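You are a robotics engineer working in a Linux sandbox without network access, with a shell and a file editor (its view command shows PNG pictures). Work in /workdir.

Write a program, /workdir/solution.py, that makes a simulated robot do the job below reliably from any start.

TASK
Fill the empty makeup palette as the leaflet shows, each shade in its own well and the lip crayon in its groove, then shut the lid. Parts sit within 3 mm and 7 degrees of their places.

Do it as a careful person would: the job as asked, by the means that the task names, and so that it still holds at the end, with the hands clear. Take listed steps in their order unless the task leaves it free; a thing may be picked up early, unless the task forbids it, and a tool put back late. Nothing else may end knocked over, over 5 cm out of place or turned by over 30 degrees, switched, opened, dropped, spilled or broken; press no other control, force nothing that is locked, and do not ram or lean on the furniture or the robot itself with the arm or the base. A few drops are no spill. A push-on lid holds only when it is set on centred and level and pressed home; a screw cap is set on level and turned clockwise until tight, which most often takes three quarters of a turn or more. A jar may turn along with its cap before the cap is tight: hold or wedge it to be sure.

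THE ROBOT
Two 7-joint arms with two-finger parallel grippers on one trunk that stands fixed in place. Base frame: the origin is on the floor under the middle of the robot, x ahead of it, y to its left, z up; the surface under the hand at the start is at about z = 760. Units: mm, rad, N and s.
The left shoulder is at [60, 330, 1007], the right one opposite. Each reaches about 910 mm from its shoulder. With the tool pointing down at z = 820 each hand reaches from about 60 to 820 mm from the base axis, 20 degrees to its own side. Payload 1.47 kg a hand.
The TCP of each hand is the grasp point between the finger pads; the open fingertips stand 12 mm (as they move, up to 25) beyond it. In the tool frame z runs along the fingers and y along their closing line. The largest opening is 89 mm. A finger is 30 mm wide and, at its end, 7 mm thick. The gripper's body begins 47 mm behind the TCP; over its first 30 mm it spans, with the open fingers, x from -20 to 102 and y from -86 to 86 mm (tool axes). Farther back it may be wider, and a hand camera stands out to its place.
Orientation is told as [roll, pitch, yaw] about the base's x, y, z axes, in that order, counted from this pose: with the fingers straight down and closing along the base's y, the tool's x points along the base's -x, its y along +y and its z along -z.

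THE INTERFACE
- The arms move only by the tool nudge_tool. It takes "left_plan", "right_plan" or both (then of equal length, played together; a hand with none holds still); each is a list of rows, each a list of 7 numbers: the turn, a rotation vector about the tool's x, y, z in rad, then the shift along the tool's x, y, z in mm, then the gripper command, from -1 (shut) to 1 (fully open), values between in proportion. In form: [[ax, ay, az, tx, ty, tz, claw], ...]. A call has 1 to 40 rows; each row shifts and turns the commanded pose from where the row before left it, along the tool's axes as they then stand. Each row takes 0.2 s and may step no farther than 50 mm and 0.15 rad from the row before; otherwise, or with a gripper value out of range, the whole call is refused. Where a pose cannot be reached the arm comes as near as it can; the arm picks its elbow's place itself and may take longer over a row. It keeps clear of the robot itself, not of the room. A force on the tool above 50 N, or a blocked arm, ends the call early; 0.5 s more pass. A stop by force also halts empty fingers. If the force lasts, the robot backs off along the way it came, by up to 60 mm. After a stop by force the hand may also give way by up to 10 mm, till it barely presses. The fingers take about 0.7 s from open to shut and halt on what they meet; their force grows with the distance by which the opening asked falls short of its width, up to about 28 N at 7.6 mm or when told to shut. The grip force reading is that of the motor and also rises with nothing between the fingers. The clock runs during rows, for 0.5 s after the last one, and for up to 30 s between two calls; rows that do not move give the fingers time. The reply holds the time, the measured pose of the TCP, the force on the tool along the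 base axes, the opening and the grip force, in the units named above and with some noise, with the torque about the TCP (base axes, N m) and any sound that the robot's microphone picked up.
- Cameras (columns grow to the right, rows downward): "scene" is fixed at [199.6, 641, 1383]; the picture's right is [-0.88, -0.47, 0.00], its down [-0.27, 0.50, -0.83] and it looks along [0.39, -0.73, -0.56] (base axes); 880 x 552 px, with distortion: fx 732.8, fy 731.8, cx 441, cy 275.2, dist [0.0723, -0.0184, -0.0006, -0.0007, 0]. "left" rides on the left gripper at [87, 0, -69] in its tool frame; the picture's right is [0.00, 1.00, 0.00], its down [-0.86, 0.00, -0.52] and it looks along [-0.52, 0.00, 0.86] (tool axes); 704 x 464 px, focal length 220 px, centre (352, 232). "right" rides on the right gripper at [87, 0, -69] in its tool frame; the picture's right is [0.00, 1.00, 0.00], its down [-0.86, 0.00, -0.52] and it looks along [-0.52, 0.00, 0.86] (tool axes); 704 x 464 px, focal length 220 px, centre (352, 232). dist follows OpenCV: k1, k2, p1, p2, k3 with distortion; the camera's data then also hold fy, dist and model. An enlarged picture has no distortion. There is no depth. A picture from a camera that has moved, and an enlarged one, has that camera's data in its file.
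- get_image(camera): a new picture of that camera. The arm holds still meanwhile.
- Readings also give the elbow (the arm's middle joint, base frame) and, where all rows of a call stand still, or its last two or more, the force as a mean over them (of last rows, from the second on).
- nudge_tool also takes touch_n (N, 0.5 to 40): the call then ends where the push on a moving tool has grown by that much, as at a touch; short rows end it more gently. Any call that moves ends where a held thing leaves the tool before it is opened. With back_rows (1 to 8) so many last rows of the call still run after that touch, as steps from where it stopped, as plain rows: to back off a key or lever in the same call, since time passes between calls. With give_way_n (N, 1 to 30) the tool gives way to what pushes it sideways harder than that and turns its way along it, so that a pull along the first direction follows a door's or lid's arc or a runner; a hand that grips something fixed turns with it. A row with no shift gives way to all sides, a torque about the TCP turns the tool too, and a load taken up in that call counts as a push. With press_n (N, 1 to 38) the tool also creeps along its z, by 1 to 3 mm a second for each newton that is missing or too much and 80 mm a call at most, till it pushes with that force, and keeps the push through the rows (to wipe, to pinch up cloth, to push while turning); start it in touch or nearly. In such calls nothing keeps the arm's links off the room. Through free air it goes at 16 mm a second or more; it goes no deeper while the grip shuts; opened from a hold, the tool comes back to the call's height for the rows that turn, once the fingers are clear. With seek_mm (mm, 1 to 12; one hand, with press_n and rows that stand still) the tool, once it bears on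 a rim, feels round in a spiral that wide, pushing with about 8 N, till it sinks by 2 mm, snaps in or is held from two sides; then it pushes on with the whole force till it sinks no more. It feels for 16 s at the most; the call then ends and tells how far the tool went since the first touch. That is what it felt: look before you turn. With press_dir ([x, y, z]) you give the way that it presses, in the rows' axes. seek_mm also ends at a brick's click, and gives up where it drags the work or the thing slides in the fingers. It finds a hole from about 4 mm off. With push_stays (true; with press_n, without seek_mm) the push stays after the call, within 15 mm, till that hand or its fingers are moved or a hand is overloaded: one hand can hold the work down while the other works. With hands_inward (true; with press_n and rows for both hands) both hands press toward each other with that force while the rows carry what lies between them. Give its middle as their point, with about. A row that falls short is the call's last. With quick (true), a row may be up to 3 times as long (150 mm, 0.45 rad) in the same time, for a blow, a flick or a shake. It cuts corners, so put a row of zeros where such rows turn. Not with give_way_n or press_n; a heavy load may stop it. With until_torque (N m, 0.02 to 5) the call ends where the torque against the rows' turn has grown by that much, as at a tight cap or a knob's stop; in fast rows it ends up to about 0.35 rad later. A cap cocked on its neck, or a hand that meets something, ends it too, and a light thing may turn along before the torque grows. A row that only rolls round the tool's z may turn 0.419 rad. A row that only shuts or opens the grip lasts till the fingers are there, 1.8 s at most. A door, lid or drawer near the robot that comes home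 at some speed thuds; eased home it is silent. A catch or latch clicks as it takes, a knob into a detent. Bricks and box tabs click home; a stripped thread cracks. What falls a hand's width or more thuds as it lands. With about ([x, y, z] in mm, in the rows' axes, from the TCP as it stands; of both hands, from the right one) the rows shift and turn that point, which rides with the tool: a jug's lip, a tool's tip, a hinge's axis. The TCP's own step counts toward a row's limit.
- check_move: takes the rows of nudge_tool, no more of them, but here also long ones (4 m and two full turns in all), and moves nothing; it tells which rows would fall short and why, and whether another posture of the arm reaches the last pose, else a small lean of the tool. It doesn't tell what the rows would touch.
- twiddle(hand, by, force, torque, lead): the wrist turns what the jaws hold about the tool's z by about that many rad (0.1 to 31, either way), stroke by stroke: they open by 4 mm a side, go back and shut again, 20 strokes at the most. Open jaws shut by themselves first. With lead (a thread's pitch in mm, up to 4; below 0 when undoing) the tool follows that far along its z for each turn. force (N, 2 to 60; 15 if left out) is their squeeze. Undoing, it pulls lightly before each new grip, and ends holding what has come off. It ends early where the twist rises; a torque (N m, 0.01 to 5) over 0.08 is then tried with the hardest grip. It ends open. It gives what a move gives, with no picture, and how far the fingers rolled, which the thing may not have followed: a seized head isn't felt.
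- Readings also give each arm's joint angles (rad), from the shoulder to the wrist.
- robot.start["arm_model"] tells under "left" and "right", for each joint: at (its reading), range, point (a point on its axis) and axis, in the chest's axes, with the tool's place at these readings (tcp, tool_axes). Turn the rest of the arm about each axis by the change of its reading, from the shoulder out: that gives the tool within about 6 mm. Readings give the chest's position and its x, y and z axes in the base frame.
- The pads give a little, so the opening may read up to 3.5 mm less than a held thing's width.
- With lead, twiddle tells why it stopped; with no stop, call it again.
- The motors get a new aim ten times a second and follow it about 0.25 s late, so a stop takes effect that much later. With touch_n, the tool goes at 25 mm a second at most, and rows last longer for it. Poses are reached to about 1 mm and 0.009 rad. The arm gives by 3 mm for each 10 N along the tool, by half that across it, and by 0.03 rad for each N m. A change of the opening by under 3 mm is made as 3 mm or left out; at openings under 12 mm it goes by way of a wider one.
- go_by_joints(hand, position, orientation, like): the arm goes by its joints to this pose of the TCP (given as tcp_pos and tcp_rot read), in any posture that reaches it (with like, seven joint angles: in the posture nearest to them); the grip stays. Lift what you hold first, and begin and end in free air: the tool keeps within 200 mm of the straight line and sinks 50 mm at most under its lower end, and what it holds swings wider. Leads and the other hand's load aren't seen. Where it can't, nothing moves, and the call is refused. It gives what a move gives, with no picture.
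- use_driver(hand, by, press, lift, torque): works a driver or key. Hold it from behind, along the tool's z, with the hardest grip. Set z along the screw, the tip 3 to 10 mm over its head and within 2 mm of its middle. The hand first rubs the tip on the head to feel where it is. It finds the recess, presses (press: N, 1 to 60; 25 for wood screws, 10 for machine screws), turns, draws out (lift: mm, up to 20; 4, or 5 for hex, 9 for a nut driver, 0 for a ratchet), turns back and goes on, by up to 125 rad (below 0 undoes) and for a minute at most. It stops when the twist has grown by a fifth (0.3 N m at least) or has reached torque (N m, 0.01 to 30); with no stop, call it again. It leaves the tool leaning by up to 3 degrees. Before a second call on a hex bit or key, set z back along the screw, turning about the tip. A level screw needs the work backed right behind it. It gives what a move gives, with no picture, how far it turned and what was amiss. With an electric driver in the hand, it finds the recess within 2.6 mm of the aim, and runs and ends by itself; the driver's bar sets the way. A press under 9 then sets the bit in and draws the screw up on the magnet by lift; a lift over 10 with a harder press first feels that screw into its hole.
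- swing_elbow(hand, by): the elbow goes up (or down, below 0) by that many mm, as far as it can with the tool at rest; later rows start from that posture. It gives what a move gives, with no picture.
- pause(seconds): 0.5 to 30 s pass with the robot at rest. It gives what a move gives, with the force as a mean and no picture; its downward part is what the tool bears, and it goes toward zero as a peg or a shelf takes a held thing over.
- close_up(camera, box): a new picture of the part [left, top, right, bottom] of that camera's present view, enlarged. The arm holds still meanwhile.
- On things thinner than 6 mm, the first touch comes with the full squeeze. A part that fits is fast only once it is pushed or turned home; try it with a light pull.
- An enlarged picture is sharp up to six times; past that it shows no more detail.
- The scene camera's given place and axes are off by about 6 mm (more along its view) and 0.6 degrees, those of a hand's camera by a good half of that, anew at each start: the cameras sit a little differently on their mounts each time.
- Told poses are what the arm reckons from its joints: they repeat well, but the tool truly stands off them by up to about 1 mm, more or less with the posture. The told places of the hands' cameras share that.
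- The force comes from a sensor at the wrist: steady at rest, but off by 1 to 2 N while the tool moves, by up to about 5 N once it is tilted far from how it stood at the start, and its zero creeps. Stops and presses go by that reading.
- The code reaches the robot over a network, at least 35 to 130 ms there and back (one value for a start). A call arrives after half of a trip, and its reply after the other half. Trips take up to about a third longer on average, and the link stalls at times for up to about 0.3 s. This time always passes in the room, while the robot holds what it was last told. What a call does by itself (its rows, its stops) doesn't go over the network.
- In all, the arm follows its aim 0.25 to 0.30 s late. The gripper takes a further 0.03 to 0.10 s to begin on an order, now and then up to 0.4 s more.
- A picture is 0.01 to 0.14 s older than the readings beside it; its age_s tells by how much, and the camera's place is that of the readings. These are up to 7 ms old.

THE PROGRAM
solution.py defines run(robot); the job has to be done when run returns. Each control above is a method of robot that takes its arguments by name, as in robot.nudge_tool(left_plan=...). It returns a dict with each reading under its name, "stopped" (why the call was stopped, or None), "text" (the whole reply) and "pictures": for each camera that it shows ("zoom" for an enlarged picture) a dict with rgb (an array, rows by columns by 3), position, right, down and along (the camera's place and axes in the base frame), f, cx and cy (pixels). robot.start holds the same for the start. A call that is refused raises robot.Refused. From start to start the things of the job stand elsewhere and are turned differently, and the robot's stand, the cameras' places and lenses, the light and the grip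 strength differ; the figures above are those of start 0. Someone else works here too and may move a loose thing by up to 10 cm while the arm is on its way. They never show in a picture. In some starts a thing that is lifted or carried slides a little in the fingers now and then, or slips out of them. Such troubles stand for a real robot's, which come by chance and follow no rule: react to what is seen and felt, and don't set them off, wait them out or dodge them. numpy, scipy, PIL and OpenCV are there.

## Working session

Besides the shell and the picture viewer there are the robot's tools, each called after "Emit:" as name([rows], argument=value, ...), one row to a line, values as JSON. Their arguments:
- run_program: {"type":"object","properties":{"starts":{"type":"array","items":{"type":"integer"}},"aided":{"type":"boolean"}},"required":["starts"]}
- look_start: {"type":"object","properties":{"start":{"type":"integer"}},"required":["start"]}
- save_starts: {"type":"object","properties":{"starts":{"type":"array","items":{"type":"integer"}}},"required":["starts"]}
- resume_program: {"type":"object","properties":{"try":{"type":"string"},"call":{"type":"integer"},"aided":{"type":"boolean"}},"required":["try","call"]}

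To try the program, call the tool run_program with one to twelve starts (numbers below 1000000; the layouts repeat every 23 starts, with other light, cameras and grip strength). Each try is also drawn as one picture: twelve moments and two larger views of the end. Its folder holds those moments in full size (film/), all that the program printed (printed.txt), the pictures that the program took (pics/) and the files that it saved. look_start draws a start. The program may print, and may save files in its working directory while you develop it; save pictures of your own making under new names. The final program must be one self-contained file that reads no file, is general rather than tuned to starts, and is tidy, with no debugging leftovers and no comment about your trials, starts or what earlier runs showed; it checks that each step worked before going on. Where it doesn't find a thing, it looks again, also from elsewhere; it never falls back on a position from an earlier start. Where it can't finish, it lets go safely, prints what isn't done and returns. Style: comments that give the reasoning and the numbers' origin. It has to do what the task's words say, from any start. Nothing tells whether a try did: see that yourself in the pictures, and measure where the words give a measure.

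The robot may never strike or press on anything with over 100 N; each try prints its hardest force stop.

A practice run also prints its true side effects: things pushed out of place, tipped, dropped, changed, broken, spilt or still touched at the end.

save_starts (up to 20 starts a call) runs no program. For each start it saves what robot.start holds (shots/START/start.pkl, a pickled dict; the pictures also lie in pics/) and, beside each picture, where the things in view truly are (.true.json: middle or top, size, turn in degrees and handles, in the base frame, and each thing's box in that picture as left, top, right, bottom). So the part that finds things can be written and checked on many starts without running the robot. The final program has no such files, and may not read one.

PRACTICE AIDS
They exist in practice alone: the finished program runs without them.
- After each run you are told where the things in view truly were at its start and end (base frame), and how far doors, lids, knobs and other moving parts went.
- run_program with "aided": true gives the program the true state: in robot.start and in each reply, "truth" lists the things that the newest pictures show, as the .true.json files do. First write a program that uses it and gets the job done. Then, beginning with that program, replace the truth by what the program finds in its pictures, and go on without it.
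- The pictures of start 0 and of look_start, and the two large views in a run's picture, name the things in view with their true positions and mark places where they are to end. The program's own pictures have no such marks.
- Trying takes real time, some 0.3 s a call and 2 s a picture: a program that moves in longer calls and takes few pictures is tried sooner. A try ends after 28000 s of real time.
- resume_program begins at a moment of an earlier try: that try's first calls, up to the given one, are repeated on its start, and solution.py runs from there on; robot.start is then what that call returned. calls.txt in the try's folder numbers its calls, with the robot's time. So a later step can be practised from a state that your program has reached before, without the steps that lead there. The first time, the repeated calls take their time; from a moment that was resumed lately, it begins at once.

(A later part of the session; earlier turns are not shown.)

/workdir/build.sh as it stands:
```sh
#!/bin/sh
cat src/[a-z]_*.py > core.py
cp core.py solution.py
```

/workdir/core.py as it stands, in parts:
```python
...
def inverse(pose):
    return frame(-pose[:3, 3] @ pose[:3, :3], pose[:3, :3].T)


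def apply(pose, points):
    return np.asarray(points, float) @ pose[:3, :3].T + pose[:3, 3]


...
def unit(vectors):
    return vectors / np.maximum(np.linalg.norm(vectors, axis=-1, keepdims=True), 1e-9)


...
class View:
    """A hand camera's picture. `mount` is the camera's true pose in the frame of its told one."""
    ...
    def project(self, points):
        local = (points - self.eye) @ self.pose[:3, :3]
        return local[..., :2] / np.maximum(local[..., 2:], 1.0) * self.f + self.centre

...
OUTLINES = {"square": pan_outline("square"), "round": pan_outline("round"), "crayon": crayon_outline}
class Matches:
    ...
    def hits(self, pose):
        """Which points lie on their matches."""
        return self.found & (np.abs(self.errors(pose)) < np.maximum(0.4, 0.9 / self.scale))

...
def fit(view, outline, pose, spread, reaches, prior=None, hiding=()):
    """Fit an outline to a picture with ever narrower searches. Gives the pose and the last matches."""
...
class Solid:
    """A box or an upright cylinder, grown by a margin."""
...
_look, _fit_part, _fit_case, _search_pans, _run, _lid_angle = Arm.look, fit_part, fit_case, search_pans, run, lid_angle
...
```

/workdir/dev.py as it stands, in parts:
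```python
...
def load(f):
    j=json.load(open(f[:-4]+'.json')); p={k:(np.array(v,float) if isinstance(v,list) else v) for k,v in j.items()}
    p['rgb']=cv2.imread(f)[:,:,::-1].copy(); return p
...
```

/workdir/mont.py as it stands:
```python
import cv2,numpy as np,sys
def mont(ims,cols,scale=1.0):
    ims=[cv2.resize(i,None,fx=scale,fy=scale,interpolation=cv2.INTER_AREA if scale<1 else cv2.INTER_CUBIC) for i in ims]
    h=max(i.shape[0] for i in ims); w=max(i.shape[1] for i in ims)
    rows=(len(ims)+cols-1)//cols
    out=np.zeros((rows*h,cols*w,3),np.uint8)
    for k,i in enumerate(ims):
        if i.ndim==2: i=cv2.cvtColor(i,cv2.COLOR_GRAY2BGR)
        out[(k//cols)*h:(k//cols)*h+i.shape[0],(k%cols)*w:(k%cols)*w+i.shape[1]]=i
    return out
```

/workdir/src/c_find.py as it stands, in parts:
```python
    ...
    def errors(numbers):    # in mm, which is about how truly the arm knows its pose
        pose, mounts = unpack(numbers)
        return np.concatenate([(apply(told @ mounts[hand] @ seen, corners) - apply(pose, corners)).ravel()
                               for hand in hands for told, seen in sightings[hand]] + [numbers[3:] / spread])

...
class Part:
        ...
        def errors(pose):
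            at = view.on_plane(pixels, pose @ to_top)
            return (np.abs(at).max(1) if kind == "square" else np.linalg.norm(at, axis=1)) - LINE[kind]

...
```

Emit:
run_program(starts=[0,1,2,3,4,5], aided=true)

```text
start 0: the program crashed; ended at 7 s after 4 calls; force stops 0; side effects: none; picture: runs/020_start0/film.png
truly, at the start (base frame, mm): refill case middle [637.0, -20.0, 773.0], turned -90.0 degrees; eyeshadow refill middle [731.0, -293.0, 773.0], turned -73.0 degrees; eyeshadow refill middle [468.0, 165.0, 773.0], turned 78.0 degrees; eyeshadow refill middle [528.0, -147.0, 773.0], turned 82.0 degrees; eyeshadow refill middle [474.0, 98.0, 773.0], turned 76.0 degrees; eyeshadow refill middle [538.0, 15.0, 773.0], turned -64.0 degrees; eyeshadow refill middle [570.0, 242.0, 773.0], turned 41.0 degrees; eyeshadow refill middle [668.0, 156.0, 773.0], turned -16.0 degrees; eyeshadow refill middle [721.0, -218.0, 773.0], turned -157.0 degrees; blush refill middle [664.0, 268.0, 769.0], turned -123.0 degrees; blush refill middle [458.0, -115.0, 771.0], turned -6.0 degrees; lip crayon middle [534.0, -250.0, 773.0], turned -24.0 degrees; project board middle [602.0, -20.0, 765.0], turned -90.0 degrees; refill case lid middle [746.0, -20.0, 833.0], turned to 120.0 degrees (shut 0.0, open 120.0)
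truly, at the end (base frame, mm): refill case middle [637.0, -20.0, 773.0], turned -90.0 degrees; eyeshadow refill middle [731.0, -293.0, 773.0], turned -73.0 degrees; eyeshadow refill middle [468.0, 165.0, 773.0], turned 78.0 degrees; eyeshadow refill middle [528.0, -147.0, 773.0], turned 82.0 degrees; eyeshadow refill middle [474.0, 98.0, 773.0], turned 76.0 degrees; eyeshadow refill middle [538.0, 15.0, 773.0], turned -64.0 degrees; eyeshadow refill middle [570.0, 242.0, 773.0], turned 41.0 degrees; eyeshadow refill middle [668.0, 156.0, 773.0], turned -16.0 degrees; eyeshadow refill middle [721.0, -218.0, 773.0], turned -157.0 degrees; blush refill middle [664.0, 268.0, 769.0], turned -123.0 degrees; blush refill middle [458.0, -115.0, 771.0], turned -6.0 degrees; lip crayon middle [534.0, -250.0, 773.0], turned -24.0 degrees; refill case lid middle [746.0, -20.0, 833.0], turned to 120.0 degrees (shut 0.0, open 120.0); project board middle [602.0, -20.0, 765.0], turned -90.0 degrees; palette leaflet middle [850.0, 55.0, 893.0], turned -90.0 degrees; brush washing bowl middle [818.0, 357.0, 788.0], turned -12.0 degrees
truly, parts that move: refill case lid turns from 0 (shut) to 120 (open) degrees: 120 at the start, 120 to 120 on the way, 120 at the end
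.
.
.
Traceback (most recent call last):
  File "solution.py", line 1859, in run
    _run(robot)
    ~~~~^^^^^^^
  File "solution.py", line 1784, in run
    undone = job.run()
  File "solution.py", line 1766, in run
    if not self.persist(step):
           ~~~~~~~~~~~~^^^^^^
  File "solution.py", line 1753, in persist
    step()
    ~~~~^^
  File "solution.py", line 1320, in calibrate_cameras
    view = self.overlook(self.case[:3, 3], 2.0, (offset[0], offset[1] * side), z, yaw, hands=[hand])
  File "solution.py", line 1268, in overlook
    return arm.look(point, zoom)
           ~~~~~~~~^^^^^^^^^^^^^
  File "solution.py", line 1814, in _dev_look
    view.info = dict(index=_count[0], hand=self.hand, mount=self.mount, tcp=self.pose, width=self.width, truth=got.get("truth"), time=got["time"])
                                                                                                                                      ~~~^^^^^^^^
KeyError: 'time'

start 1: the program crashed; ended at 8 s after 4 calls; force stops 0; side effects: none; picture: runs/020_start1/film.png
truly, at the start (base frame, mm): refill case middle [712.0, -55.0, 773.0], turned 89.0 degrees; eyeshadow refill middle [773.0, -347.0, 771.0], turned -54.0 degrees; eyeshadow refill middle [579.0, 70.0, 773.0], turned 146.0 degrees; eyeshadow refill middle [541.0, -282.0, 773.0], turned 40.0 degrees; eyeshadow refill middle [600.0, 220.0, 767.0], turned -74.0 degrees; eyeshadow refill middle [597.0, -344.0, 772.0], turned -149.0 degrees; eyeshadow refill middle [567.0, 154.0, 773.0], turned -117.0 degrees; eyeshadow refill middle [667.0, 142.0, 773.0], turned 88.0 degrees; eyeshadow refill middle [543.0, -218.0, 773.0], turned -49.0 degrees; blush refill middle [719.0, 168.0, 773.0], turned -11.0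 degrees; blush refill middle [621.0, -273.0, 773.0], turned -76.0 degrees; lip crayon middle [525.0, -37.0, 773.0], turned -75.0 degrees; refill case lid middle [603.0, -53.0, 833.0], turned to 120.0 degrees (shut 0.0, open 120.0); project board middle [652.0, -70.0, 765.0], turned -90.0 degrees; bangle middle [677.0, 310.0, 765.0], turned -89.0 degrees
truly, at the end (base frame, mm): refill case middle [712.0, -55.0, 773.0], turned 89.0 degrees; eyeshadow refill middle [773.0, -347.0, 771.0], turned -54.0 degrees; eyeshadow refill middle [579.0, 70.0, 773.0], turned 146.0 degrees; eyeshadow refill middle [541.0, -282.0, 773.0], turned 40.0 degrees; eyeshadow refill middle [600.0, 220.0, 767.0], turned -74.0 degrees; eyeshadow refill middle [597.0, -344.0, 772.0], turned -149.0 degrees; eyeshadow refill middle [567.0, 154.0, 773.0], turned -117.0 degrees; eyeshadow refill middle [667.0, 142.0, 773.0], turned 88.0 degrees; eyeshadow refill middle [543.0, -218.0, 773.0], turned -49.0 degrees; blush refill middle [719.0, 168.0, 773.0], turned -11.0 degrees; blush refill middle [621.0, -273.0, 773.0], turned -76.0 degrees; lip crayon middle [525.0, -37.0, 773.0], turned -75.0 degrees; refill case lid middle [603.0, -53.0, 833.0], turned to 120.0 degrees (shut 0.0, open 120.0); palette leaflet middle [900.0, 5.0, 893.0], turned -90.0 degrees; project board middle [652.0, -70.0, 765.0], turned -90.0 degrees; bangle middle [677.0, 310.0, 765.0], turned -89.0 degrees
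truly, parts that move: refill case lid turns from 0 (shut) to 120 (open) degrees: 120 at the start, 120 to 120 on the way, 120 at the end
.
.
.
Traceback (most recent call last):
  File "solution.py", line 1859, in run
    _run(robot)
    ~~~~^^^^^^^
  File "solution.py", line 1784, in run
    undone = job.run()
  File "solution.py", line 1766, in run
    if not self.persist(step):
           ~~~~~~~~~~~~^^^^^^
  File "solution.py", line 1753, in persist
    step()
    ~~~~^^
  File "solution.py", line 1320, in calibrate_cameras
    view = self.overlook(self.case[:3, 3], 2.0, (offset[0], offset[1] * side), z, yaw, hands=[hand])
  File "solution.py", line 1268, in overlook
    return arm.look(point, zoom)
           ~~~~~~~~^^^^^^^^^^^^^
  File "solution.py", line 1814, in _dev_look
    view.info = dict(index=_count[0], hand=self.hand, mount=self.mount, tcp=self.pose, width=self.width, truth=got.get("truth"), time=got["time"])
                                                                                                                                      ~~~^^^^^^^^
KeyError: 'time'

start 2: the program crashed; ended at 7 s after 4 calls; force stops 0; side effects: none; picture: runs/020_start2/film.png
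truly, at the start (base frame, mm): refill case middle [537.0, 80.0, 773.0], turned -90.0 degrees; eyeshadow refill middle [478.0, -176.0, 773.0], turned -173.0 degrees; eyeshadow refill middle [466.0, 292.0, 773.0], turned -127.0 degrees; eyeshadow refill middle [528.0, -142.0, 773.0], turned -47.0 degrees; eyeshadow refill middle [380.0, 234.0, 773.0], turned -65.0 degrees; eyeshadow refill middle [607.0, -139.0, 773.0], turned 98.0 degrees; eyeshadow refill middle [538.0, 300.0, 773.0], turned 0.0 degrees; eyeshadow refill middle [397.0, 138.0, 773.0], turned 83.0 degrees; eyeshadow refill middle [419.0, -6.0, 773.0], turned 25.0 degrees; blush refill middle [560.0, 366.0, 770.0], turned -135.0 degrees; blush refill middle [372.0, 73.0, 773.0], turned -105.0 degrees; lip crayon middle [371.0, -110.0, 773.0], turned -123.0 degrees; project board middle [502.0, 80.0, 765.0], turned -90.0 degrees; refill case lid middle [646.0, 80.0, 833.0], turned to 120.0 degrees (shut 0.0, open 120.0); bangle middle [575.0, 458.0, 765.0], turned -72.0 degrees; swatch card middle [665.0, -360.0, 760.0], turned -84.0 degrees
truly, at the end (base frame, mm): refill case middle [537.0, 80.0, 773.0], turned -90.0 degrees; eyeshadow refill middle [478.0, -176.0, 773.0], turned -173.0 degrees; eyeshadow refill middle [466.0, 292.0, 773.0], turned -127.0 degrees; eyeshadow refill middle [528.0, -142.0, 773.0], turned -47.0 degrees; eyeshadow refill middle [380.0, 234.0, 773.0], turned -65.0 degrees; eyeshadow refill middle [607.0, -139.0, 773.0], turned 98.0 degrees; eyeshadow refill middle [538.0, 300.0, 773.0], turned 0.0 degrees; eyeshadow refill middle [397.0, 138.0, 773.0], turned 83.0 degrees; eyeshadow refill middle [419.0, -6.0, 773.0], turned 25.0 degrees; blush refill middle [560.0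, 366.0, 770.0], turned -135.0 degrees; blush refill middle [372.0, 73.0, 773.0], turned -105.0 degrees; lip crayon middle [371.0, -110.0, 773.0], turned -123.0 degrees; refill case lid middle [646.0, 80.0, 833.0], turned to 120.0 degrees (shut 0.0, open 120.0); project board middle [502.0, 80.0, 765.0], turned -90.0 degrees; palette leaflet middle [750.0, 155.0, 893.0], turned -90.0 degrees; bangle middle [575.0, 458.0, 765.0], turned -72.0 degrees
truly, parts that move: refill case lid turns from 0 (shut) to 120 (open) degrees: 120 at the start, 120 to 120 on the way, 120 at the end; palette lid turns from 0 (shut) to 135 (open) degrees: -0 at the start, -0 to -0 on the way, -0 at the end
.
.
.
Traceback (most recent call last):
  File "solution.py", line 1859, in run
    _run(robot)
    ~~~~^^^^^^^
  File "solution.py", line 1784, in run
    undone = job.run()
  File "solution.py", line 1766, in run
    if not self.persist(step):
           ~~~~~~~~~~~~^^^^^^
  File "solution.py", line 1753, in persist
    step()
    ~~~~^^
  File "solution.py", line 1320, in calibrate_cameras
    view = self.overlook(self.case[:3, 3], 2.0, (offset[0], offset[1] * side), z, yaw, hands=[hand])
  File "solution.py", line 1268, in overlook
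    return arm.look(point, zoom)
           ~~~~~~~~^^^^^^^^^^^^^
  File "solution.py", line 1814, in _dev_look
    view.info = dict(index=_count[0], hand=self.hand, mount=self.mount, tcp=self.pose, width=self.width, truth=got.get("truth"), time=got["time"])
                                                                                                                                      ~~~^^^^^^^^
KeyError: 'time'

start 3: the program crashed; ended at 6 s after 3 calls; force stops 0; side effects: none; picture: runs/020_start3/film.png
truly, at the start (base frame, mm): refill case middle [637.0, 30.0, 773.0], turned -90.0 degrees; eyeshadow refill middle [457.0, -83.0, 771.0], turned 58.0 degrees; eyeshadow refill middle [461.0, 209.0, 772.0], turned -117.0 degrees; eyeshadow refill middle [587.0, -259.0, 770.0], turned 38.0 degrees; eyeshadow refill middle [641.0, 218.0, 773.0], turned -1.0 degrees; eyeshadow refill middle [484.0, -132.0, 773.0], turned -89.0 degrees; eyeshadow refill middle [502.0, 271.0, 773.0], turned -82.0 degrees; eyeshadow refill middle [680.0, 278.0, 773.0], turned -112.0 degrees; eyeshadow refill middle [521.0, -211.0, 773.0], turned -138.0 degrees; blush refill middle [531.0, 174.0, 773.0], turned 167.0 degrees; blush refill middle [715.0, -134.0, 773.0], turned 7.0 degrees; lip crayon middle [475.0, 94.0, 773.0], turned -93.0 degrees; project board middle [602.0, 30.0, 765.0], turned -90.0 degrees; bangle middle [640.0, 452.0, 765.0], turned -68.0 degrees
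truly, at the end (base frame, mm): refill case middle [637.0, 30.0, 773.0], turned -90.0 degrees; eyeshadow refill middle [457.0, -83.0, 771.0], turned 58.0 degrees; eyeshadow refill middle [461.0, 209.0, 772.0], turned -117.0 degrees; eyeshadow refill middle [587.0, -259.0, 770.0], turned 38.0 degrees; eyeshadow refill middle [641.0, 218.0, 773.0], turned -1.0 degrees; eyeshadow refill middle [484.0, -132.0, 773.0], turned -89.0 degrees; eyeshadow refill middle [502.0, 271.0, 773.0], turned -82.0 degrees; eyeshadow refill middle [680.0, 278.0, 773.0], turned -112.0 degrees; eyeshadow refill middle [521.0, -211.0, 773.0], turned -138.0 degrees; blush refill middle [531.0, 174.0, 773.0], turned 167.0 degrees; blush refill middle [715.0, -134.0, 773.0], turned 7.0 degrees; lip crayon middle [475.0, 94.0, 773.0], turned -93.0 degrees; refill case lid middle [746.0, 30.0, 833.0], turned to 120.0 degrees (shut 0.0, open 120.0); project board middle [602.0, 30.0, 765.0], turned -90.0 degrees; palette leaflet middle [850.0, 105.0, 893.0], turned -90.0 degrees; bangle middle [640.0, 452.0, 765.0], turned -68.0 degrees
truly, parts that move: refill case lid turns from 0 (shut) to 120 (open) degrees: 120 at the start, 120 to 120 on the way, 120 at the end
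.
.
.
Traceback (most recent call last):
  File "solution.py", line 1859, in run
    _run(robot)
    ~~~~^^^^^^^
  File "solution.py", line 1784, in run
    undone = job.run()
  File "solution.py", line 1766, in run
    if not self.persist(step):
           ~~~~~~~~~~~~^^^^^^
  File "solution.py", line 1753, in persist
    step()
    ~~~~^^
  File "solution.py", line 1320, in calibrate_cameras
    view = self.overlook(self.case[:3, 3], 2.0, (offset[0], offset[1] * side), z, yaw, hands=[hand])
  File "solution.py", line 1268, in overlook
    return arm.look(point, zoom)
           ~~~~~~~~^^^^^^^^^^^^^
  File "solution.py", line 1814, in _dev_look
    view.info = dict(index=_count[0], hand=self.hand, mount=self.mount, tcp=self.pose, width=self.width, truth=got.get("truth"), time=got["time"])
                                                                                                                                      ~~~^^^^^^^^
KeyError: 'time'

start 4: the program crashed; ended at 7 s after 3 calls; force stops 0; side effects: none; picture: runs/020_start4/film.png
truly, at the start (base frame, mm): refill case middle [714.0, -75.0, 773.0], turned 92.0 degrees; eyeshadow refill middle [535.0, -305.0, 773.0], turned 145.0 degrees; eyeshadow refill middle [544.0, 155.0, 773.0], turned -58.0 degrees; eyeshadow refill middle [509.0, -247.0, 771.0], turned 152.0 degrees; eyeshadow refill middle [708.0, 103.0, 773.0], turned -159.0 degrees; eyeshadow refill middle [693.0, -280.0, 773.0], turned 172.0 degrees; eyeshadow refill middle [587.0, 36.0, 773.0], turned -148.0 degrees; eyeshadow refill middle [645.0, 103.0, 773.0], turned -63.0 degrees; eyeshadow refill middle [613.0, -348.0, 771.0], turned 51.0 degrees; blush refill middle [694.0, 177.0, 773.0], turned -152.0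 degrees; blush refill middle [567.0, -162.0, 773.0], turned -127.0 degrees; lip crayon middle [547.0, -70.0, 773.0], turned -90.0 degrees; refill case lid middle [605.0, -78.0, 833.0], turned to 120.0 degrees (shut 0.0, open 120.0); project board middle [652.0, -70.0, 765.0], turned -90.0 degrees; bangle middle [699.0, 345.0, 765.0], turned -58.0 degrees
truly, at the end (base frame, mm): refill case middle [714.0, -75.0, 773.0], turned 92.0 degrees; eyeshadow refill middle [535.0, -305.0, 773.0], turned 145.0 degrees; eyeshadow refill middle [544.0, 155.0, 773.0], turned -58.0 degrees; eyeshadow refill middle [509.0, -247.0, 771.0], turned 152.0 degrees; eyeshadow refill middle [708.0, 103.0, 773.0], turned -159.0 degrees; eyeshadow refill middle [693.0, -280.0, 773.0], turned 172.0 degrees; eyeshadow refill middle [587.0, 36.0, 773.0], turned -148.0 degrees; eyeshadow refill middle [645.0, 103.0, 773.0], turned -63.0 degrees; eyeshadow refill middle [613.0, -348.0, 771.0], turned 51.0 degrees; blush refill middle [694.0, 177.0, 773.0], turned -152.0 degrees; blush refill middle [567.0, -162.0, 773.0], turned -127.0 degrees; lip crayon middle [547.0, -70.0, 773.0], turned -90.0 degrees; refill case lid middle [605.0, -78.0, 833.0], turned to 120.0 degrees (shut 0.0, open 120.0); palette leaflet middle [900.0, 5.0, 893.0], turned -90.0 degrees; project board middle [652.0, -70.0, 765.0], turned -90.0 degrees; brush washing bowl middle [871.0, 303.0, 788.0], turned 1.0 degrees
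truly, parts that move: refill case lid turns from 0 (shut) to 120 (open) degrees: 120 at the start, 120 to 120 on the way, 120 at the end
.
.
.
Traceback (most recent call last):
  File "solution.py", line 1859, in run
    _run(robot)
    ~~~~^^^^^^^
  File "solution.py", line 1784, in run
    undone = job.run()
  File "solution.py", line 1766, in run
    if not self.persist(step):
           ~~~~~~~~~~~~^^^^^^
  File "solution.py", line 1753, in persist
    step()
    ~~~~^^
  File "solution.py", line 1320, in calibrate_cameras
    view = self.overlook(self.case[:3, 3], 2.0, (offset[0], offset[1] * side), z, yaw, hands=[hand])
  File "solution.py", line 1268, in overlook
    return arm.look(point, zoom)
           ~~~~~~~~^^^^^^^^^^^^^
  File "solution.py", line 1814, in _dev_look
    view.info = dict(index=_count[0], hand=self.hand, mount=self.mount, tcp=self.pose, width=self.width, truth=got.get("truth"), time=got["time"])
                                                                                                                                      ~~~^^^^^^^^
KeyError: 'time'

start 5: the program crashed; ended at 5 s after 3 calls; force stops 0; side effects: none; picture: runs/020_start5/film.png
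truly, at the start (base frame, mm): refill case middle [537.0, -70.0, 773.0], turned -90.0 degrees; eyeshadow refill middle [372.0, -250.0, 773.0], turned 174.0 degrees; eyeshadow refill middle [420.0, -5.0, 773.0], turned 155.0 degrees; eyeshadow refill middle [463.0, -359.0, 767.0], turned -8.0 degrees; eyeshadow refill middle [560.0, 129.0, 773.0], turned 87.0 degrees; eyeshadow refill middle [604.0, -324.0, 773.0], turned 101.0 degrees; eyeshadow refill middle [472.0, 220.0, 767.0], turned 77.0 degrees; eyeshadow refill middle [412.0, 161.0, 773.0], turned -123.0 degrees; eyeshadow refill middle [444.0, -291.0, 773.0], turned 95.0 degrees; blush refill middle [578.0, 188.0, 773.0], turned -163.0 degrees; blush refill middle [551.0, -245.0, 773.0], turned -11.0 degrees; lip crayon middle [368.0, 38.0, 773.0], turned -78.0 degrees; project board middle [502.0, -70.0, 765.0], turned -90.0 degrees; refill case lid middle [646.0, -70.0, 833.0], turned to 120.0 degrees (shut 0.0, open 120.0); bangle middle [554.0, 342.0, 765.0], turned -82.0 degrees
truly, at the end (base frame, mm): refill case middle [537.0, -70.0, 773.0], turned -90.0 degrees; eyeshadow refill middle [372.0, -250.0, 773.0], turned 174.0 degrees; eyeshadow refill middle [420.0, -5.0, 773.0], turned 155.0 degrees; eyeshadow refill middle [463.0, -359.0, 767.0], turned -8.0 degrees; eyeshadow refill middle [560.0, 129.0, 773.0], turned 87.0 degrees; eyeshadow refill middle [604.0, -324.0, 773.0], turned 101.0 degrees; eyeshadow refill middle [472.0, 220.0, 767.0], turned 77.0 degrees; eyeshadow refill middle [412.0, 161.0, 773.0], turned -123.0 degrees; eyeshadow refill middle [444.0, -291.0, 773.0], turned 95.0 degrees; blush refill middle [578.0, 188.0, 773.0], turned -163.0 degrees; blush refill middle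 [551.0, -245.0, 773.0], turned -11.0 degrees; lip crayon middle [368.0, 38.0, 773.0], turned -78.0 degrees; refill case lid middle [646.0, -70.0, 833.0], turned to 120.0 degrees (shut 0.0, open 120.0); project board middle [502.0, -70.0, 765.0], turned -90.0 degrees; palette leaflet middle [750.0, 5.0, 893.0], turned -90.0 degrees; bangle middle [554.0, 342.0, 765.0], turned -82.0 degrees
truly, parts that move: refill case lid turns from 0 (shut) to 120 (open) degrees: 120 at the start, 120 to 120 on the way, 120 at the end
.
.
.
Traceback (most recent call last):
  File "solution.py", line 1859, in run
    _run(robot)
    ~~~~^^^^^^^
  File "solution.py", line 1784, in run
    undone = job.run()
  File "solution.py", line 1766, in run
    if not self.persist(step):
           ~~~~~~~~~~~~^^^^^^
  File "solution.py", line 1753, in persist
    step()
    ~~~~^^
  File "solution.py", line 1320, in calibrate_cameras
    view = self.overlook(self.case[:3, 3], 2.0, (offset[0], offset[1] * side), z, yaw, hands=[hand])
  File "solution.py", line 1268, in overlook
    return arm.look(point, zoom)
           ~~~~~~~~^^^^^^^^^^^^^
  File "solution.py", line 1814, in _dev_look
    view.info = dict(index=_count[0], hand=self.hand, mount=self.mount, tcp=self.pose, width=self.width, truth=got.get("truth"), time=got["time"])
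                                                                                                                                      ~~~^^^^^^^^
KeyError: 'time'
```

```bash
cd /workdir; sed -i 's/time=got\["time"\]/time=self.reply["time"]/' src/z_dev.py; ./build.sh; cat > names.py <<'E'
"""poor man's undefined-name check"""
import symtable,builtins,sys
src=open('core.py').read(); top=symtable.symtable(src,'core.py','exec')
known={s.get_name() for s in top.get_symbols() if s.is_assigned() or s.is_imported() or s.is_namespace()}|set(dir(builtins))
used=set()
def walk(t):
    for s in t.get_symbols():
        if s.is_referenced(): used.add(s.get_name())
        if s.is_global() and s.is_referenced() and s.get_name() not in known: print('undefined',s.get_name(),'in',t.get_name())
    for c in t.get_children(): walk(c)
walk(top); print('unused',sorted(known-set(dir(builtins))-used))
E
python3 names.py
```

```text
unused []
```

Emit:
run_program(starts=[4], aided=true)

```text
start 4: the program ran to its end; ended at 2223 s after 1363 calls; force stops 0; side effects: none; picture: runs/021_start4/film.png
truly, at the start (base frame, mm): refill case middle [714.0, -75.0, 773.0], turned 92.0 degrees; eyeshadow refill middle [535.0, -305.0, 773.0], turned 145.0 degrees; eyeshadow refill middle [544.0, 155.0, 773.0], turned -58.0 degrees; eyeshadow refill middle [509.0, -247.0, 771.0], turned 152.0 degrees; eyeshadow refill middle [708.0, 103.0, 773.0], turned -159.0 degrees; eyeshadow refill middle [693.0, -280.0, 773.0], turned 172.0 degrees; eyeshadow refill middle [587.0, 36.0, 773.0], turned -148.0 degrees; eyeshadow refill middle [645.0, 103.0, 773.0], turned -63.0 degrees; eyeshadow refill middle [613.0, -348.0, 771.0], turned 51.0 degrees; blush refill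 middle [694.0, 177.0, 773.0], turned -152.0 degrees; blush refill middle [567.0, -162.0, 773.0], turned -127.0 degrees; lip crayon middle [547.0, -70.0, 773.0], turned -90.0 degrees; refill case lid middle [605.0, -78.0, 833.0], turned to 120.0 degrees (shut 0.0, open 120.0); project board middle [652.0, -70.0, 765.0], turned -90.0 degrees; bangle middle [699.0, 345.0, 765.0], turned -58.0 degrees
truly, at the end (base frame, mm): refill case middle [715.0, -75.0, 773.0], turned 92.0 degrees; eyeshadow refill middle [683.0, -163.0, 781.0], turned -178.0 degrees; eyeshadow refill middle [682.0, -122.0, 781.0], turned -88.0 degrees; eyeshadow refill middle [680.0, -80.0, 781.0], turned -178.0 degrees; eyeshadow refill middle [680.0, -37.0, 781.0], turned -179.0 degrees; eyeshadow refill middle [558.0, -287.0, 773.0], turned 180.0 degrees; eyeshadow refill middle [727.0, -120.0, 781.0], turned 92.0 degrees; eyeshadow refill middle [727.0, -79.0, 781.0], turned -88.0 degrees; eyeshadow refill middle [726.0, -36.0, 781.0], turned 92.0 degrees; blush refill middle [678.0, 10.0, 781.0], turned -149.0 degrees; blush refill middle [570.0, -166.0, 773.0], turned -124.0 degrees; lip crayon middle [568.0, 50.0, 773.0], turned -46.0 degrees; bangle middle [699.0, 345.0, 765.0], turned -58.0 degrees
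truly, parts that move: refill case lid turns from 0 (shut) to 120 (open) degrees: 120 at the start, 84.9 to 120 on the way, 120 at the end; mirror light knob turns from 0 (shut) to 120 (open) degrees: 0 at the start, 0 to 0 on the way, 0 at the end; mirror head turns from 0 (shut) to 180 (open) degrees: 0 at the start, 0 to 0 on the way, 0 at the end
6.91  773.51] change [-1.14  0.8   1.25] [-1.1   0.06 -0.  ] 3.0
TROUBLE there is no clear way for the left hand
  down [ 0.  -0.4 -0.1] [0.2, 0.0, 0.2]
  lid seen 120.25 0.79
well 10 [565.8   48.24 773.44] [0. 0.] False 1917.2 1926.5
  direct 9.68 right 26.0
  by spot 10.16 left [565.7  135.17 773.  ]
  take right [565.21  49.56 772.8 ] change [ 0.6   1.35 -0.55] [-0.27 -0.    0.25] 2.67
TROUBLE there is no clear way for the right hand
  down [ 0.4  0.2 -0.1] [0.7, 0.3, 2.7]
TROUBLE the part doesn't show where it was set down
  lid seen 120.5 0.79
well 10 [566.37  48.06 773.  ] [0. 0.] False 1986.1 1980.3
  direct 9.68 right 26.0
  by spot 10.16 left [565.49 134.72 773.  ]
  take right [565.74  49.67 772.58] change [ 0.74  1.58 -0.3 ] [-0.24  0.    0.21] 2.76
TROUBLE there is no clear way for the right hand
  down [ 0.5  0.5 -0.2] [1.1, 0.8, 2.5]
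TROUBLE the part doesn't show where it was set down
  lid seen 120.25 0.76
well 10 [566.88  48.45 773.03] [0. 0.] False 2059.1 2056.1
  direct 9.68 right 26.0
  by spot 10.16 left [565.66 134.64 773.  ]
  take right [565.87  49.9  772.41] change [ 0.39  1.75 -0.56] [-0.19  0.    0.21] 2.76
TROUBLE there is no clear way for the right hand
  down [ 0.4 -0.8  0.1] [1.3, 0.4, 2.1]
TROUBLE the part doesn't show where it was set down
  lid seen 120.75 0.78
well 10 [567.8   48.29 773.09] [0. 0.] False 2129.5 2124.1
  direct 9.7 right 26.0
  by spot 10.18 left [565.66 135.12 773.  ]
  take right [566.91  49.79 772.64] change [ 0.48  1.7  -0.37] [-0.19  0.    0.23] 2.82
TROUBLE there is no clear way for the right hand
  down [ 0.2  1.1 -0.1] [1.3, -0.3, 3.9]
TROUBLE the part doesn't show where it was set down
  lid seen 120.75 0.78
   case [0.13 0.09 0.48] [ 0.05 -0.04  0.04]
  seat [ 0.03 -0.45 -0.43] 0.69 2.95
   case [0.15 0.26 0.59] [ 0.03  0.09 -0.02]
  seat [-0.26 -0.79 -0.26] 0.51 3.0
   case [ 0.3  -0.24  0.6 ] [ 0.03 -0.    0.03]
  seat [ 0.44 -0.88 -0.5 ] 0.1 3.0
   case [-0.08  0.14  0.53] [ 0.15  0.14 -0.16]
  seat [ 0.38 -0.64 -0.93] 0.66 3.0
   case [-0.3  -0.41  0.45] [-0.03 -0.02  0.21]
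  seat [ 0.3  -0.85 -1.26] 1.54 3.0
   case [-0.3   0.51  0.54] [ 0.02 -0.01  0.01]
  seat [-0.33 -0.82 -0.28] 0.38 3.0
   case [ 0.26 -0.04  0.83] [ 0.05 -0.11 -0.05]
  seat [-0.43 -0.27 -0.88] 0.38 2.95
   case [-0.09 -0.35  0.28] [ 0.12 -0.05 -0.06]
  seat [ 0.1  -0.97 -0.86] 0.46 3.0
Not done: wells [4, 9, 10] aren't filled, and the lid is left open (the last trouble: the part doesn't show where it was set down).
.
.
.
```

```bash
cd /workdir; grep -v "^   case\|^  take\|lid seen\|^  down" runs/021_start4/printed.txt | cut -c1-170 | awk '!seen[substr($0,1,22)]++' | head -95
```

```text
  round done {0: 0.21, 1: 0.02, 2: 0.1, 3: 0.08, 4: 0.12, 5: 0.04, 6: 0.12, 7: 0.08, 8: 0.14, 9: 0.01, 10: 0.0} 11
case [714.22 -75.54 780.  ] -178.49 [array([2.55, 1.79, 6.03]), array([-1.67, -0.98, -3.65])]
well 0 [ 535.51 -305.18  772.77] [ 0.21 -0.03] False 76.9 65.2
  direct 1.24 right 42.0
  held [ 0.02  1.18 -1.48] [-2.71  0.08  0.07] 2.89
   in [0.49 0.24] [ 0.29 -0.06  4.19] drop 0.0 [-0.8, 0.2, -0.1] True
   rim [ 0.29 -0.06  4.19] f [-2.9 -0.7  4.9] at [16.23 -7.48] in part [ -8.   -15.98] slid [ 0.34 -0.48  1.51] [ 2.72 -0.13 -0.24]
   in [-0.28 -0.09] [-0.61  0.54 -1.21] drop 0.0 [-0.7, 0.4, 1.5] False
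  seat [ 0.72  0.42 -0.39] 1.04 2.75
well 1 [544.63 154.53 772.79] [0.03 0.02] True 79.8 106.1
  direct 1.39 right 42.0
  held [0.31 1.01 1.73] [-0.86 -0.2  -0.01] 2.97
   in [-0.07 -0.24] [-0.17 -0.14  3.15] drop 1.15 [-0.4, 0.2, -0.2] True
   rim [-0.07 -0.04  3.25] f [-3.3 -1.3  4.1] at [28.18 24.11] in part [ 23.27 -28.88] slid [ 0.14 -0.24  0.52] [ 0.64 -0.1  -0.16]
   in [-0.06  0.28] [-0.67  0.16 -0.75] drop 1.15 [0.0, 0.7, 2.5] False
  seat [ 0.23  0.42 -0.27] 0.7 2.8
well 2 [ 509.14 -247.93  770.18] [ 0.1 -0. ] False 79.8 145.2
  direct 2.31 right 42.0
  held [ 0.32  0.09 -0.09] [-3.26  0.25 -0.23] 2.9
   in [ 0.07 -0.04] [0.07 0.06 4.57] drop 0.0 [0.1, 0.4, 0.1] True
   rim [0.17 0.06 4.57] f [-2.7 -1.5  4.6] at [ 7.29 23.15] in part [22.94 -7.94] slid [-0.   -0.51  0.11] [-0.4  -0.19  0.05]
   in [-0.29 -0.08] [-0.33 -0.34 -0.43] drop 0.0 [-0.1, 1.0, 0.3] True
  seat [-0.57  0.57  0.31] 0.85 2.52
well 3 [708.74 102.02 773.01] [0.06 0.05] False 79.8 189.3
  direct 2.46 left 42.0
  held [-0.32  0.74  0.12] [ 0.69 -0.38 -0.04] 2.84
   in [ 0.34 -0.49] [-0.56 -0.49  4.31] drop 0.0 [-1.0, -0.1, -0.4] True
   rim [-0.06  0.01 -0.09] f [-2.2  1.1  3.3] at [-24.34 -13.73] in part [-13.17  24.65] slid [-0.38 -0.04  0.16] [ 0.49 -0.11 -0.06]
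  seat [ 0.19 -0.4   0.37] 0.41 2.91
well 4 [ 693.86 -280.37  772.74] [ 0.1  -0.06] False 218.2 194.2
  direct 1.25 right 42.0
  held [ 0.32 -0.4   0.59] [0.42 0.06 0.04] 2.98
   in [ 0.35 -0.22] [-0.35 -0.32  0.12] drop 0.0 [-0.5, 0.4, 0.6] False
  seat [-0.16 -1.03  0.98] 0.48 3.0
well 5 [588.48  35.55 771.09] [-0.   -0.04] False 228.1 248.6
lid right [540.37 -79.22 887.99  -0.     0.    -0.  ] [632.44 -76.56 927.84   0.     0.    -0.  ]
  swung None [0.4, 0.6, 0.2]
  by spot 3.68 left [555.34 115.84 773.  ]
well 5 [555.34 116.56 772.9 ] [ 0.01 -0.04] False 309.7 290.3
lid right [687.97 -74.95 926.4    0.     0.05  -0.11] [600.75 -77.48 912.64   0.     0.05  -0.11]
  swung None [0.3, 0.3, 0.1]
  direct 2.15 right 42.0
  held [ 0.21  0.78 -0.51] [-8.47  0.07  0.06] 2.97
   in [ 0.32 -0.06] [ 0.42 -0.26  4.22] drop 0.0 [0.4, 0.0, 0.8] True
   rim [ 0.02 -0.56  0.42] f [-0.2 -0.8 -0.4] at [26.73 -5.48] in part [-26.55   6.31] slid [0.12 0.09 0.25] [ 1.24  0.09 -0.13]
  seat [ 0.25 -0.7   0.53] 0.93 3.0
well 6 [645.51 102.05 771.83] [-0.01  0.12] False 315.6 373.3
  direct 2.7 right 42.0
  held [ 0.49  0.12 -1.39] [ 0.4  -0.09 -0.1 ] 2.91
   in [0.13 0.47] [0.23 0.47 4.94] drop 0.0 [0.4, 0.6, 0.2] True
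   rim [0.23 0.47 4.94] f [-2.9 -1.6  5.3] at [-13.52  17.78] in part [18.15 13.03] slid [-0.26 -0.67  0.74] [ 0.17 -0.23 -0.03]
   in [-0.35  1.01] [0.03 0.27 4.64] drop 0.0 [0.1, 0.7, 0.4] True
   rim [0.23 0.17 4.64] f [-2.  -0.7  2.5] at [ 1.43 21.41] in part [21.36 -2.07] slid [-0.31 -0.44  0.72] [ 0.16 -0.13 -0.04]
   in [0.3  0.31] [ 0.93 -2.63  5.34] drop 0.0 [0.2, 0.3, 1.3] True
   rim [ 0.83 -1.63  5.04] f [ 0.4 -1.7  2.2] at [-0.66 -0.41] in part [-0.39  0.67] slid [-0.32 -0.75  0.97] [ 0.1  -0.14 -0.09]
   in [-0.38 -0.72] [ 0.83 -1.53  5.04] drop 0.0 [0.3, 0.7, 0.7] True
   rim [ 0.93 -1.43  5.04] f [-3.  -0.8  4. ] at [ -4.86 -15.83] in part [-15.69   5.28] slid [-0.32 -0.69  1.06] [ 0.06 -0.17 -0.05]
   in [-0.21 -0.98] [ 1.03 -0.73  5.44] drop 0.0 [0.0, 0.5, 0.6] True
   rim [ 1.23 -0.73  5.44] f [-3.1 -0.8  3.1] at [30.06 -4.18] in part [ -5.   -29.93] slid [-0.25 -0.32  0.56] [ 0.11 -0.18 -0.03]
  held [-0.28 -0.16 -0.26] [ 0.42 -0.03 -0.1 ] 2.91
   in [0.19 0.15] [-0.01  0.25  4.1 ] drop 0.0 [0.1, 0.3, 0.7] True
   rim [-0.01  0.25  4.1 ] f [-1.7 -0.7  3. ] at [10.83 18.09] in part [ 17.8  -11.29] slid [-0.24 -0.19  0.87] [-0.29 -0.03  0.02]
   in [-0.7  -0.16] [-0.21 -0.55 -0.6 ] drop 0.0 [-0.7, 0.3, 2.1] False
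  seat [-0.21 -0.09 -0.27] 0.73 3.0
well 7 [ 614.11 -348.88  770.07] [0.03 0.07] False 315.6 424.4
  direct 3.01 right 42.0
  held [ 0.24  0.27 -0.53] [ 0.96  0.28 -0.33] 2.91
   in [ 0.14 -0.04] [-0.16  0.06  3.82] drop 0.0 [-0.5, -0.2, 0.1] True
   rim [-0.26  0.16 -0.78] f [-0.9 -0.5  1.2] at [37.42 31.28] in part [ 30.15 -38.34] slid [-0.26 -0.13  0.3 ] [-0.29  0.12 -0.11]
  seat [ 0.2   0.01 -0.16] 0.32 2.98
well 8 [694.63 176.34 773.34] [0.12 0.08] False 315.6 447.0
  direct 1.48 left 48.0
  not there
well 8 [688.25  92.63 773.08] [0.12 0.12] False 478.2 452.4
  direct 1.47 left 48.0
  held [-0.67 -0.09  0.55] [ 0.41 -0.1  -0.  ] 2.81
   in [-0.54 -0.55] [-0.24  0.05  0.26] drop 0.0 [-0.1, -0.3, 0.6] False
  seat [-0.    0.13  0.12] 0.23 2.74
well 9 [ 567.67 -162.45  772.16] [0.01 0.  ] False 503.8 452.4
  direct 6.11 right 48.0
  by spot 8.05 right [555.35 113.9  773.  ]
TROUBLE there is no clear way for the right hand
well 9 [ 568.34 -162.29  772.15] [0.01 0.  ] False 511.0 563.9
  direct 6.23 left 48.0
  by spot 8.1 left [555.64 114.97 773.  ]
well 9 [ 567.07 -162.63  772.3 ] [0.01 0.  ] False 612.1 619.0
  direct 5.77 right 48.0
well 9 [ 568.17 -162.61  772.39] [0.01 0.01] False 612.1 652.5
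  direct 6.0 left 48.0
  by spot 7.88 left [555.77 115.15 773.  ]
well 9 [ 566.94 -163.87  772.38] [0.01 0.01] False 698.2 705.1
  direct 5.82 left 48.0
well 9 [ 566.85 -163.69  772.44] [0.01 0.01] False 733.2 740.1
  direct 5.83 left 48.0
well 9 [ 566.59 -163.8   772.28] [0.01 0.01] False 768.1 777.4
```

```bash
cd /workdir; grep -n "^well\|TROUBLE\|wrong\|not there\|hidden" runs/021_start4/printed.txt | cut -c1-110 | awk -F: '{k=substr($2,1,14); if(k!=p && k!=pp) print; pp=p; p=k}' | sed -n 14,60p; grep -n -B12 -A3 "wrong shade" runs/021_start4/printed.txt | cut -c1-150 | head -30
```

```text
116:TROUBLE there is no clear way for the right hand
119:well 9 [ 568.34 -162.29  772.15] [0.01 0.  ] False 511.0 563.9
126:well 9 [ 567.07 -162.63  772.3 ] [0.01 0.  ] False 612.1 619.0
132:well 9 [ 568.17 -162.61  772.39] [0.01 0.01] False 612.1 652.5
139:well 9 [ 566.94 -163.87  772.38] [0.01 0.01] False 698.2 705.1
145:well 9 [ 566.85 -163.69  772.44] [0.01 0.01] False 733.2 740.1
151:well 9 [ 566.59 -163.8   772.28] [0.01 0.01] False 768.1 777.4
157:well 9 [ 567.49 -163.24  772.42] [0.01 0.01] False 768.1 813.5
164:well 10 [547.34 -70.32 773.69] [0. 0.] False 768.1 863.1
171:well 10 [565.04  44.82 773.06] [0. 0.] False 768.1 900.9
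177:  hidden
179:TROUBLE there is no clear way for the right hand
181:TROUBLE the part doesn't show where it was set down
183:well 10 [564.79  44.54 773.55] [0. 0.] False 998.9 993.3
186:  hidden
188:TROUBLE there is no clear way for the right hand
190:TROUBLE the part doesn't show where it was set down
192:well 10 [564.78  45.19 773.66] [0. 0.] False 1086.6 1081.1
195:  hidden
197:TROUBLE there is no clear way for the right hand
200:well 10 [564.6   46.32 774.22] [0. 0.] False 1184.0 1178.5
203:  hidden
205:TROUBLE there is no clear way for the right hand
207:TROUBLE the part doesn't show where it was set down
235:well 4 [ 729.02 -163.57  781.02] [ 0.25 -0.02] False 1364.1 1382.5
241:well 4 [ 729.34 -163.45  780.86] [ 0.25 -0.02] False 1364.1 1416.3
244:well 4 [ 729.09 -163.42  781.19] [ 0.25 -0.02] False 1364.1 1433.0
250:well 4 [ 729.13 -163.28  781.49] [ 0.25 -0.01] False 1364.1 1466.4
253:well 4 [ 729.32 -163.45  780.87] [ 0.25 -0.01] False 1364.1 1483.1
256:well 4 [ 729.09 -163.41  781.49] [ 0.25 -0.01] False 1364.1 1499.8
259:well 9 [ 568.01 -163.06  772.1 ] [0.01 0.  ] False 1364.1 1516.6
267:TROUBLE there is no clear way for the left hand
270:well 9 [ 568.98 -163.2   772.56] [0.01 0.  ] False 1618.6 1625.5
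277:well 9 [ 569.17 -163.37  772.4 ] [0.01 0.  ] False 1673.1 1680.0
284:well 9 [ 569.39 -164.01  772.4 ] [0.01 0.  ] False 1722.5 1729.5
291:well 9 [ 569.51 -164.51  772.16] [0.01 0.  ] False 1770.5 1777.5
298:well 9 [ 569.78 -164.25  772.58] [0.01 0.  ] False 1818.1 1825.0
305:well 9 [ 570.25 -165.79  772.25] [0.01 0.  ] False 1866.5 1873.5
312:well 10 [565.8   48.24 773.44] [0. 0.] False 1917.2 1926.5
318:TROUBLE the part doesn't show where it was set down
320:well 10 [566.37  48.06 773.  ] [0. 0.] False 1986.1 1980.3
324:TROUBLE there is no clear way for the right hand
326:TROUBLE the part doesn't show where it was set down
328:well 10 [566.88  48.45 773.03] [0. 0.] False 2059.1 2056.1
332:TROUBLE there is no clear way for the right hand
334:TROUBLE the part doesn't show where it was set down
336:well 10 [567.8   48.29 773.09] [0. 0.] False 2129.5 2124.1
```

```bash
cd /workdir; sed -n 164,172p runs/021_start4/printed.txt | cut -c1-150; sed -n 215,258p runs/021_start4/printed.txt | cut -c1-150 | grep -v "^   case"; cat > lg.py <<'E'
"""access to the logs of a run"""
from dev import *
import core
from core import *
np.set_printoptions(suppress=True,precision=2,linewidth=200)
class Run:
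    def __init__(s,prefix):
        s.dir=sorted(glob.glob('runs/'+prefix+'*'))[-1]; s.log=pickle.load(open(s.dir+'/dump.pkl','rb'))
        s.pics=sorted(glob.glob(s.dir+'/pics/*_zoom.png'),key=lambda f:int(f.split('/')[-1].split('_')[0]))
    def view(s,e): return View(load(s.pics[e['view']['index']]),e['view']['mount'])
def solids(plain): return [Solid(p,-h,h,m,c) for p,h,m,c in plain]
def refit(r,e):
    v=r.view(e)
    if e['what']=='part': return core._fit_part(v,e['kind'],e['rough'],e['spread'],solids(e['hiding']))
    if e['what']=='case': return core._fit_case(v,e['rough'],e['filled'],e['spread'],e['reaches'],solids(e['hiding']))
def crop(im,v,pt,k,h=300,w=300):
    c=((v.project(np.asarray(pt,float))+.5)*k).astype(int); im=im[::-1,::-1]
    im=np.pad(im,((h,h),(w,w),(0,0))); return im[c[1]:c[1]+2*h,c[0]:c[0]+2*w][::-1,::-1]
E
python3 - <<'E'
from lg import *
r=Run('021')
for i,e in enumerate(r.log):
    if e['what'] in('part','case') and e['result'] is None: print(i,e['what'],e['by'],e.get('kind'),e['view'] and e['view']['time'],end=' | ')
E
```

```text
well 10 [547.34 -70.32 773.69] [0. 0.] False 768.1 863.1
lid right [540.58 -79.45 888.     0.     0.    -0.  ] [632.65 -77.11 927.84   0.     0.    -0.  ]
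  swung None [0.8, -0.1, 0.7]
  lid seen 85.25 0.82
  by spot 9.98 right [565.53  44.99 773.  ]
  take right [546.95 -70.28 773.2 ] change [ 0.38 -0.05 -0.49] [-0.41  0.    0.09] 2.79
  down [-0.23 -0.29  0.04] [0.9, -0.2, 2.4]
well 10 [565.04  44.82 773.06] [0. 0.] False 768.1 900.9
lid right [688.68 -75.69 926.28   0.     0.04  -0.11] [600.91 -77.92 912.64  -0.     0.04  -0.11]
  seat [ 0.2  -1.26 -1.54] 0.34 3.0
TROUBLE the palette isn't where it was
  lid seen 120.25 0.8
  seat [ 0.08 -0.6  -0.55] 0.66 3.0
  seat [-0.09 -0.98 -0.91] 0.42 3.0
  seat [ 0.41 -0.79 -0.38] 0.29 3.0
  seat [ 0.31 -0.51 -0.7 ] 0.42 3.0
  seat [ 0.37 -0.57 -0.83] 1.78 3.0
  seat [-0.27 -0.96 -0.77] 0.1 3.0
  seat [-0.38 -0.4  -1.24] 0.21 2.91
  seat [ 0.11 -1.31 -1.63] 0.28 3.0
well 4 [ 729.02 -163.57  781.02] [ 0.25 -0.02] False 1364.1 1382.5
TROUBLE the palette isn't where it was
  lid seen 120.25 0.76
well 4 [ 729.07 -163.42  781.15] [ 0.25 -0.02] False 1364.1 1399.6
TROUBLE the palette isn't where it was
  lid seen 120.25 0.8
well 4 [ 729.34 -163.45  780.86] [ 0.25 -0.02] False 1364.1 1416.3
TROUBLE the palette isn't where it was
  lid seen 120.25 0.79
well 4 [ 729.09 -163.42  781.19] [ 0.25 -0.02] False 1364.1 1433.0
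TROUBLE the palette isn't where it was
  lid seen 120.25 0.81
well 4 [ 729.07 -163.31  781.17] [ 0.25 -0.01] False 1364.1 1449.8
TROUBLE the palette isn't where it was
  lid seen 120.25 0.8
well 4 [ 729.13 -163.28  781.49] [ 0.25 -0.01] False 1364.1 1466.4
TROUBLE the palette isn't where it was
  lid seen 120.5 0.72
well 4 [ 729.32 -163.45  780.87] [ 0.25 -0.01] False 1364.1 1483.1
TROUBLE the palette isn't where it was
  lid seen 120.25 0.81
well 4 [ 729.09 -163.41  781.49] [ 0.25 -0.01] False 1364.1 1499.8
TROUBLE the palette isn't where it was
  lid seen 120.25 0.73
0 case find_case/persist None None | 79 part take/fill round 459.2 | 80 part look_at/take round 467.2 | 81 part look_at/take round 471.1 | 82 part look_at/take round 475.2 | 133 part take/fill crayon 936.7 | 135 part set_down/empty_hands crayon 978.5 | 139 part take/fill crayon 1023.2 | 141 part set_down/empty_hands crayon 1060.7 | 145 part take/fill crayon 1114.6 | 151 part take/fill crayon 1215.7 | 153 part set_down/empty_hands crayon 1264.0 | 165 case track_case/check_seat None 1321.2 | 185 case track_case/check_seat None 1386.7 | 189 case track_case/check_seat None 1403.4 | 193 case track_case/check_seat None 1420.1 | 197 case track_case/check_seat None 1436.8 | 201 case track_case/check_seat None 1453.5 | 205 case track_case/check_seat None 1470.2 | 209 case track_case/check_seat None 1486.9 | 213 case track_case/check_seat None 1503.6 | 255 part set_down/empty_hands crayon 1959.5 | 260 part set_down/empty_hands crayon 2031.7 | 265 part set_down/empty_hands crayon 2106.9 | 270 part set_down/empty_hands crayon 2164.8 | 
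```

```bash
cd /workdir; cat > t_b.py <<'E'
from lg import *
import sys
rows=[]
for pre in sys.argv[1:]:
  r=Run(pre)
  for e in r.log:
    if e['what']=='part' and e['by'].startswith('check_seat') and e['result'] and e['kind']=='square':
        v=r.view(e)
        pose,m=fit(v,OUTLINES['square'],e['rough'],(5,5,1e-3,1e-4,1e-4,.05),(2,1.2,.8,.6),hiding=solids(e['hiding']))
        # outward error: match lies outside the model by this much
        err=-m.errors(pose); ok=m.hits(pose)
        eye=apply(inverse(pose),v.eye); d=unit(eye*(1,1,0))
        ax=np.abs(m.points[:,:2]).argmax(1); out=np.eye(3)[ax]*np.sign(m.points[np.arange(len(ax)),ax])[:,None]
        f=out@d; line=m.look==THIN_LINE; vert=np.abs(m.points[:,2])<5
        def mean(s): s=s&ok; return err[s].mean() if s.sum()>2 else np.nan
        rows.append([np.linalg.norm(eye),np.degrees(np.arcsin(unit(eye)[2])),mean(line&(abs(f)<.5)),mean(line&(f>.7)),mean(line&(f<-.7)),mean(~line&~vert&(abs(f)<.5)),mean(~line&~vert&(f<-.7)),mean(vert)])
rows=np.array(rows)
print('dist elev | line side near far | edge side far vertical')
for s in (rows[:,0]<190,rows[:,0]>=190): print(s.sum(),np.nanmean(rows[s],0),'\n   sd',np.nanstd(rows[s],0))
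E
python3 t_b.py 021 2>&1 | grep -v Warn
```

```text
dist elev | line side near far | edge side far vertical
8 [147.95  54.52  -0.02  -0.01   0.03   0.07  -0.05   0.03] 
   sd [4.46 4.79 0.02 0.04 0.13 0.11 0.18 0.11]
18 [249.29  70.94  -0.09  -0.06  -0.07   0.06  -0.    -0.08] 
   sd [9.35 2.16 0.02 0.03 0.02 0.05 0.04 0.05]
```

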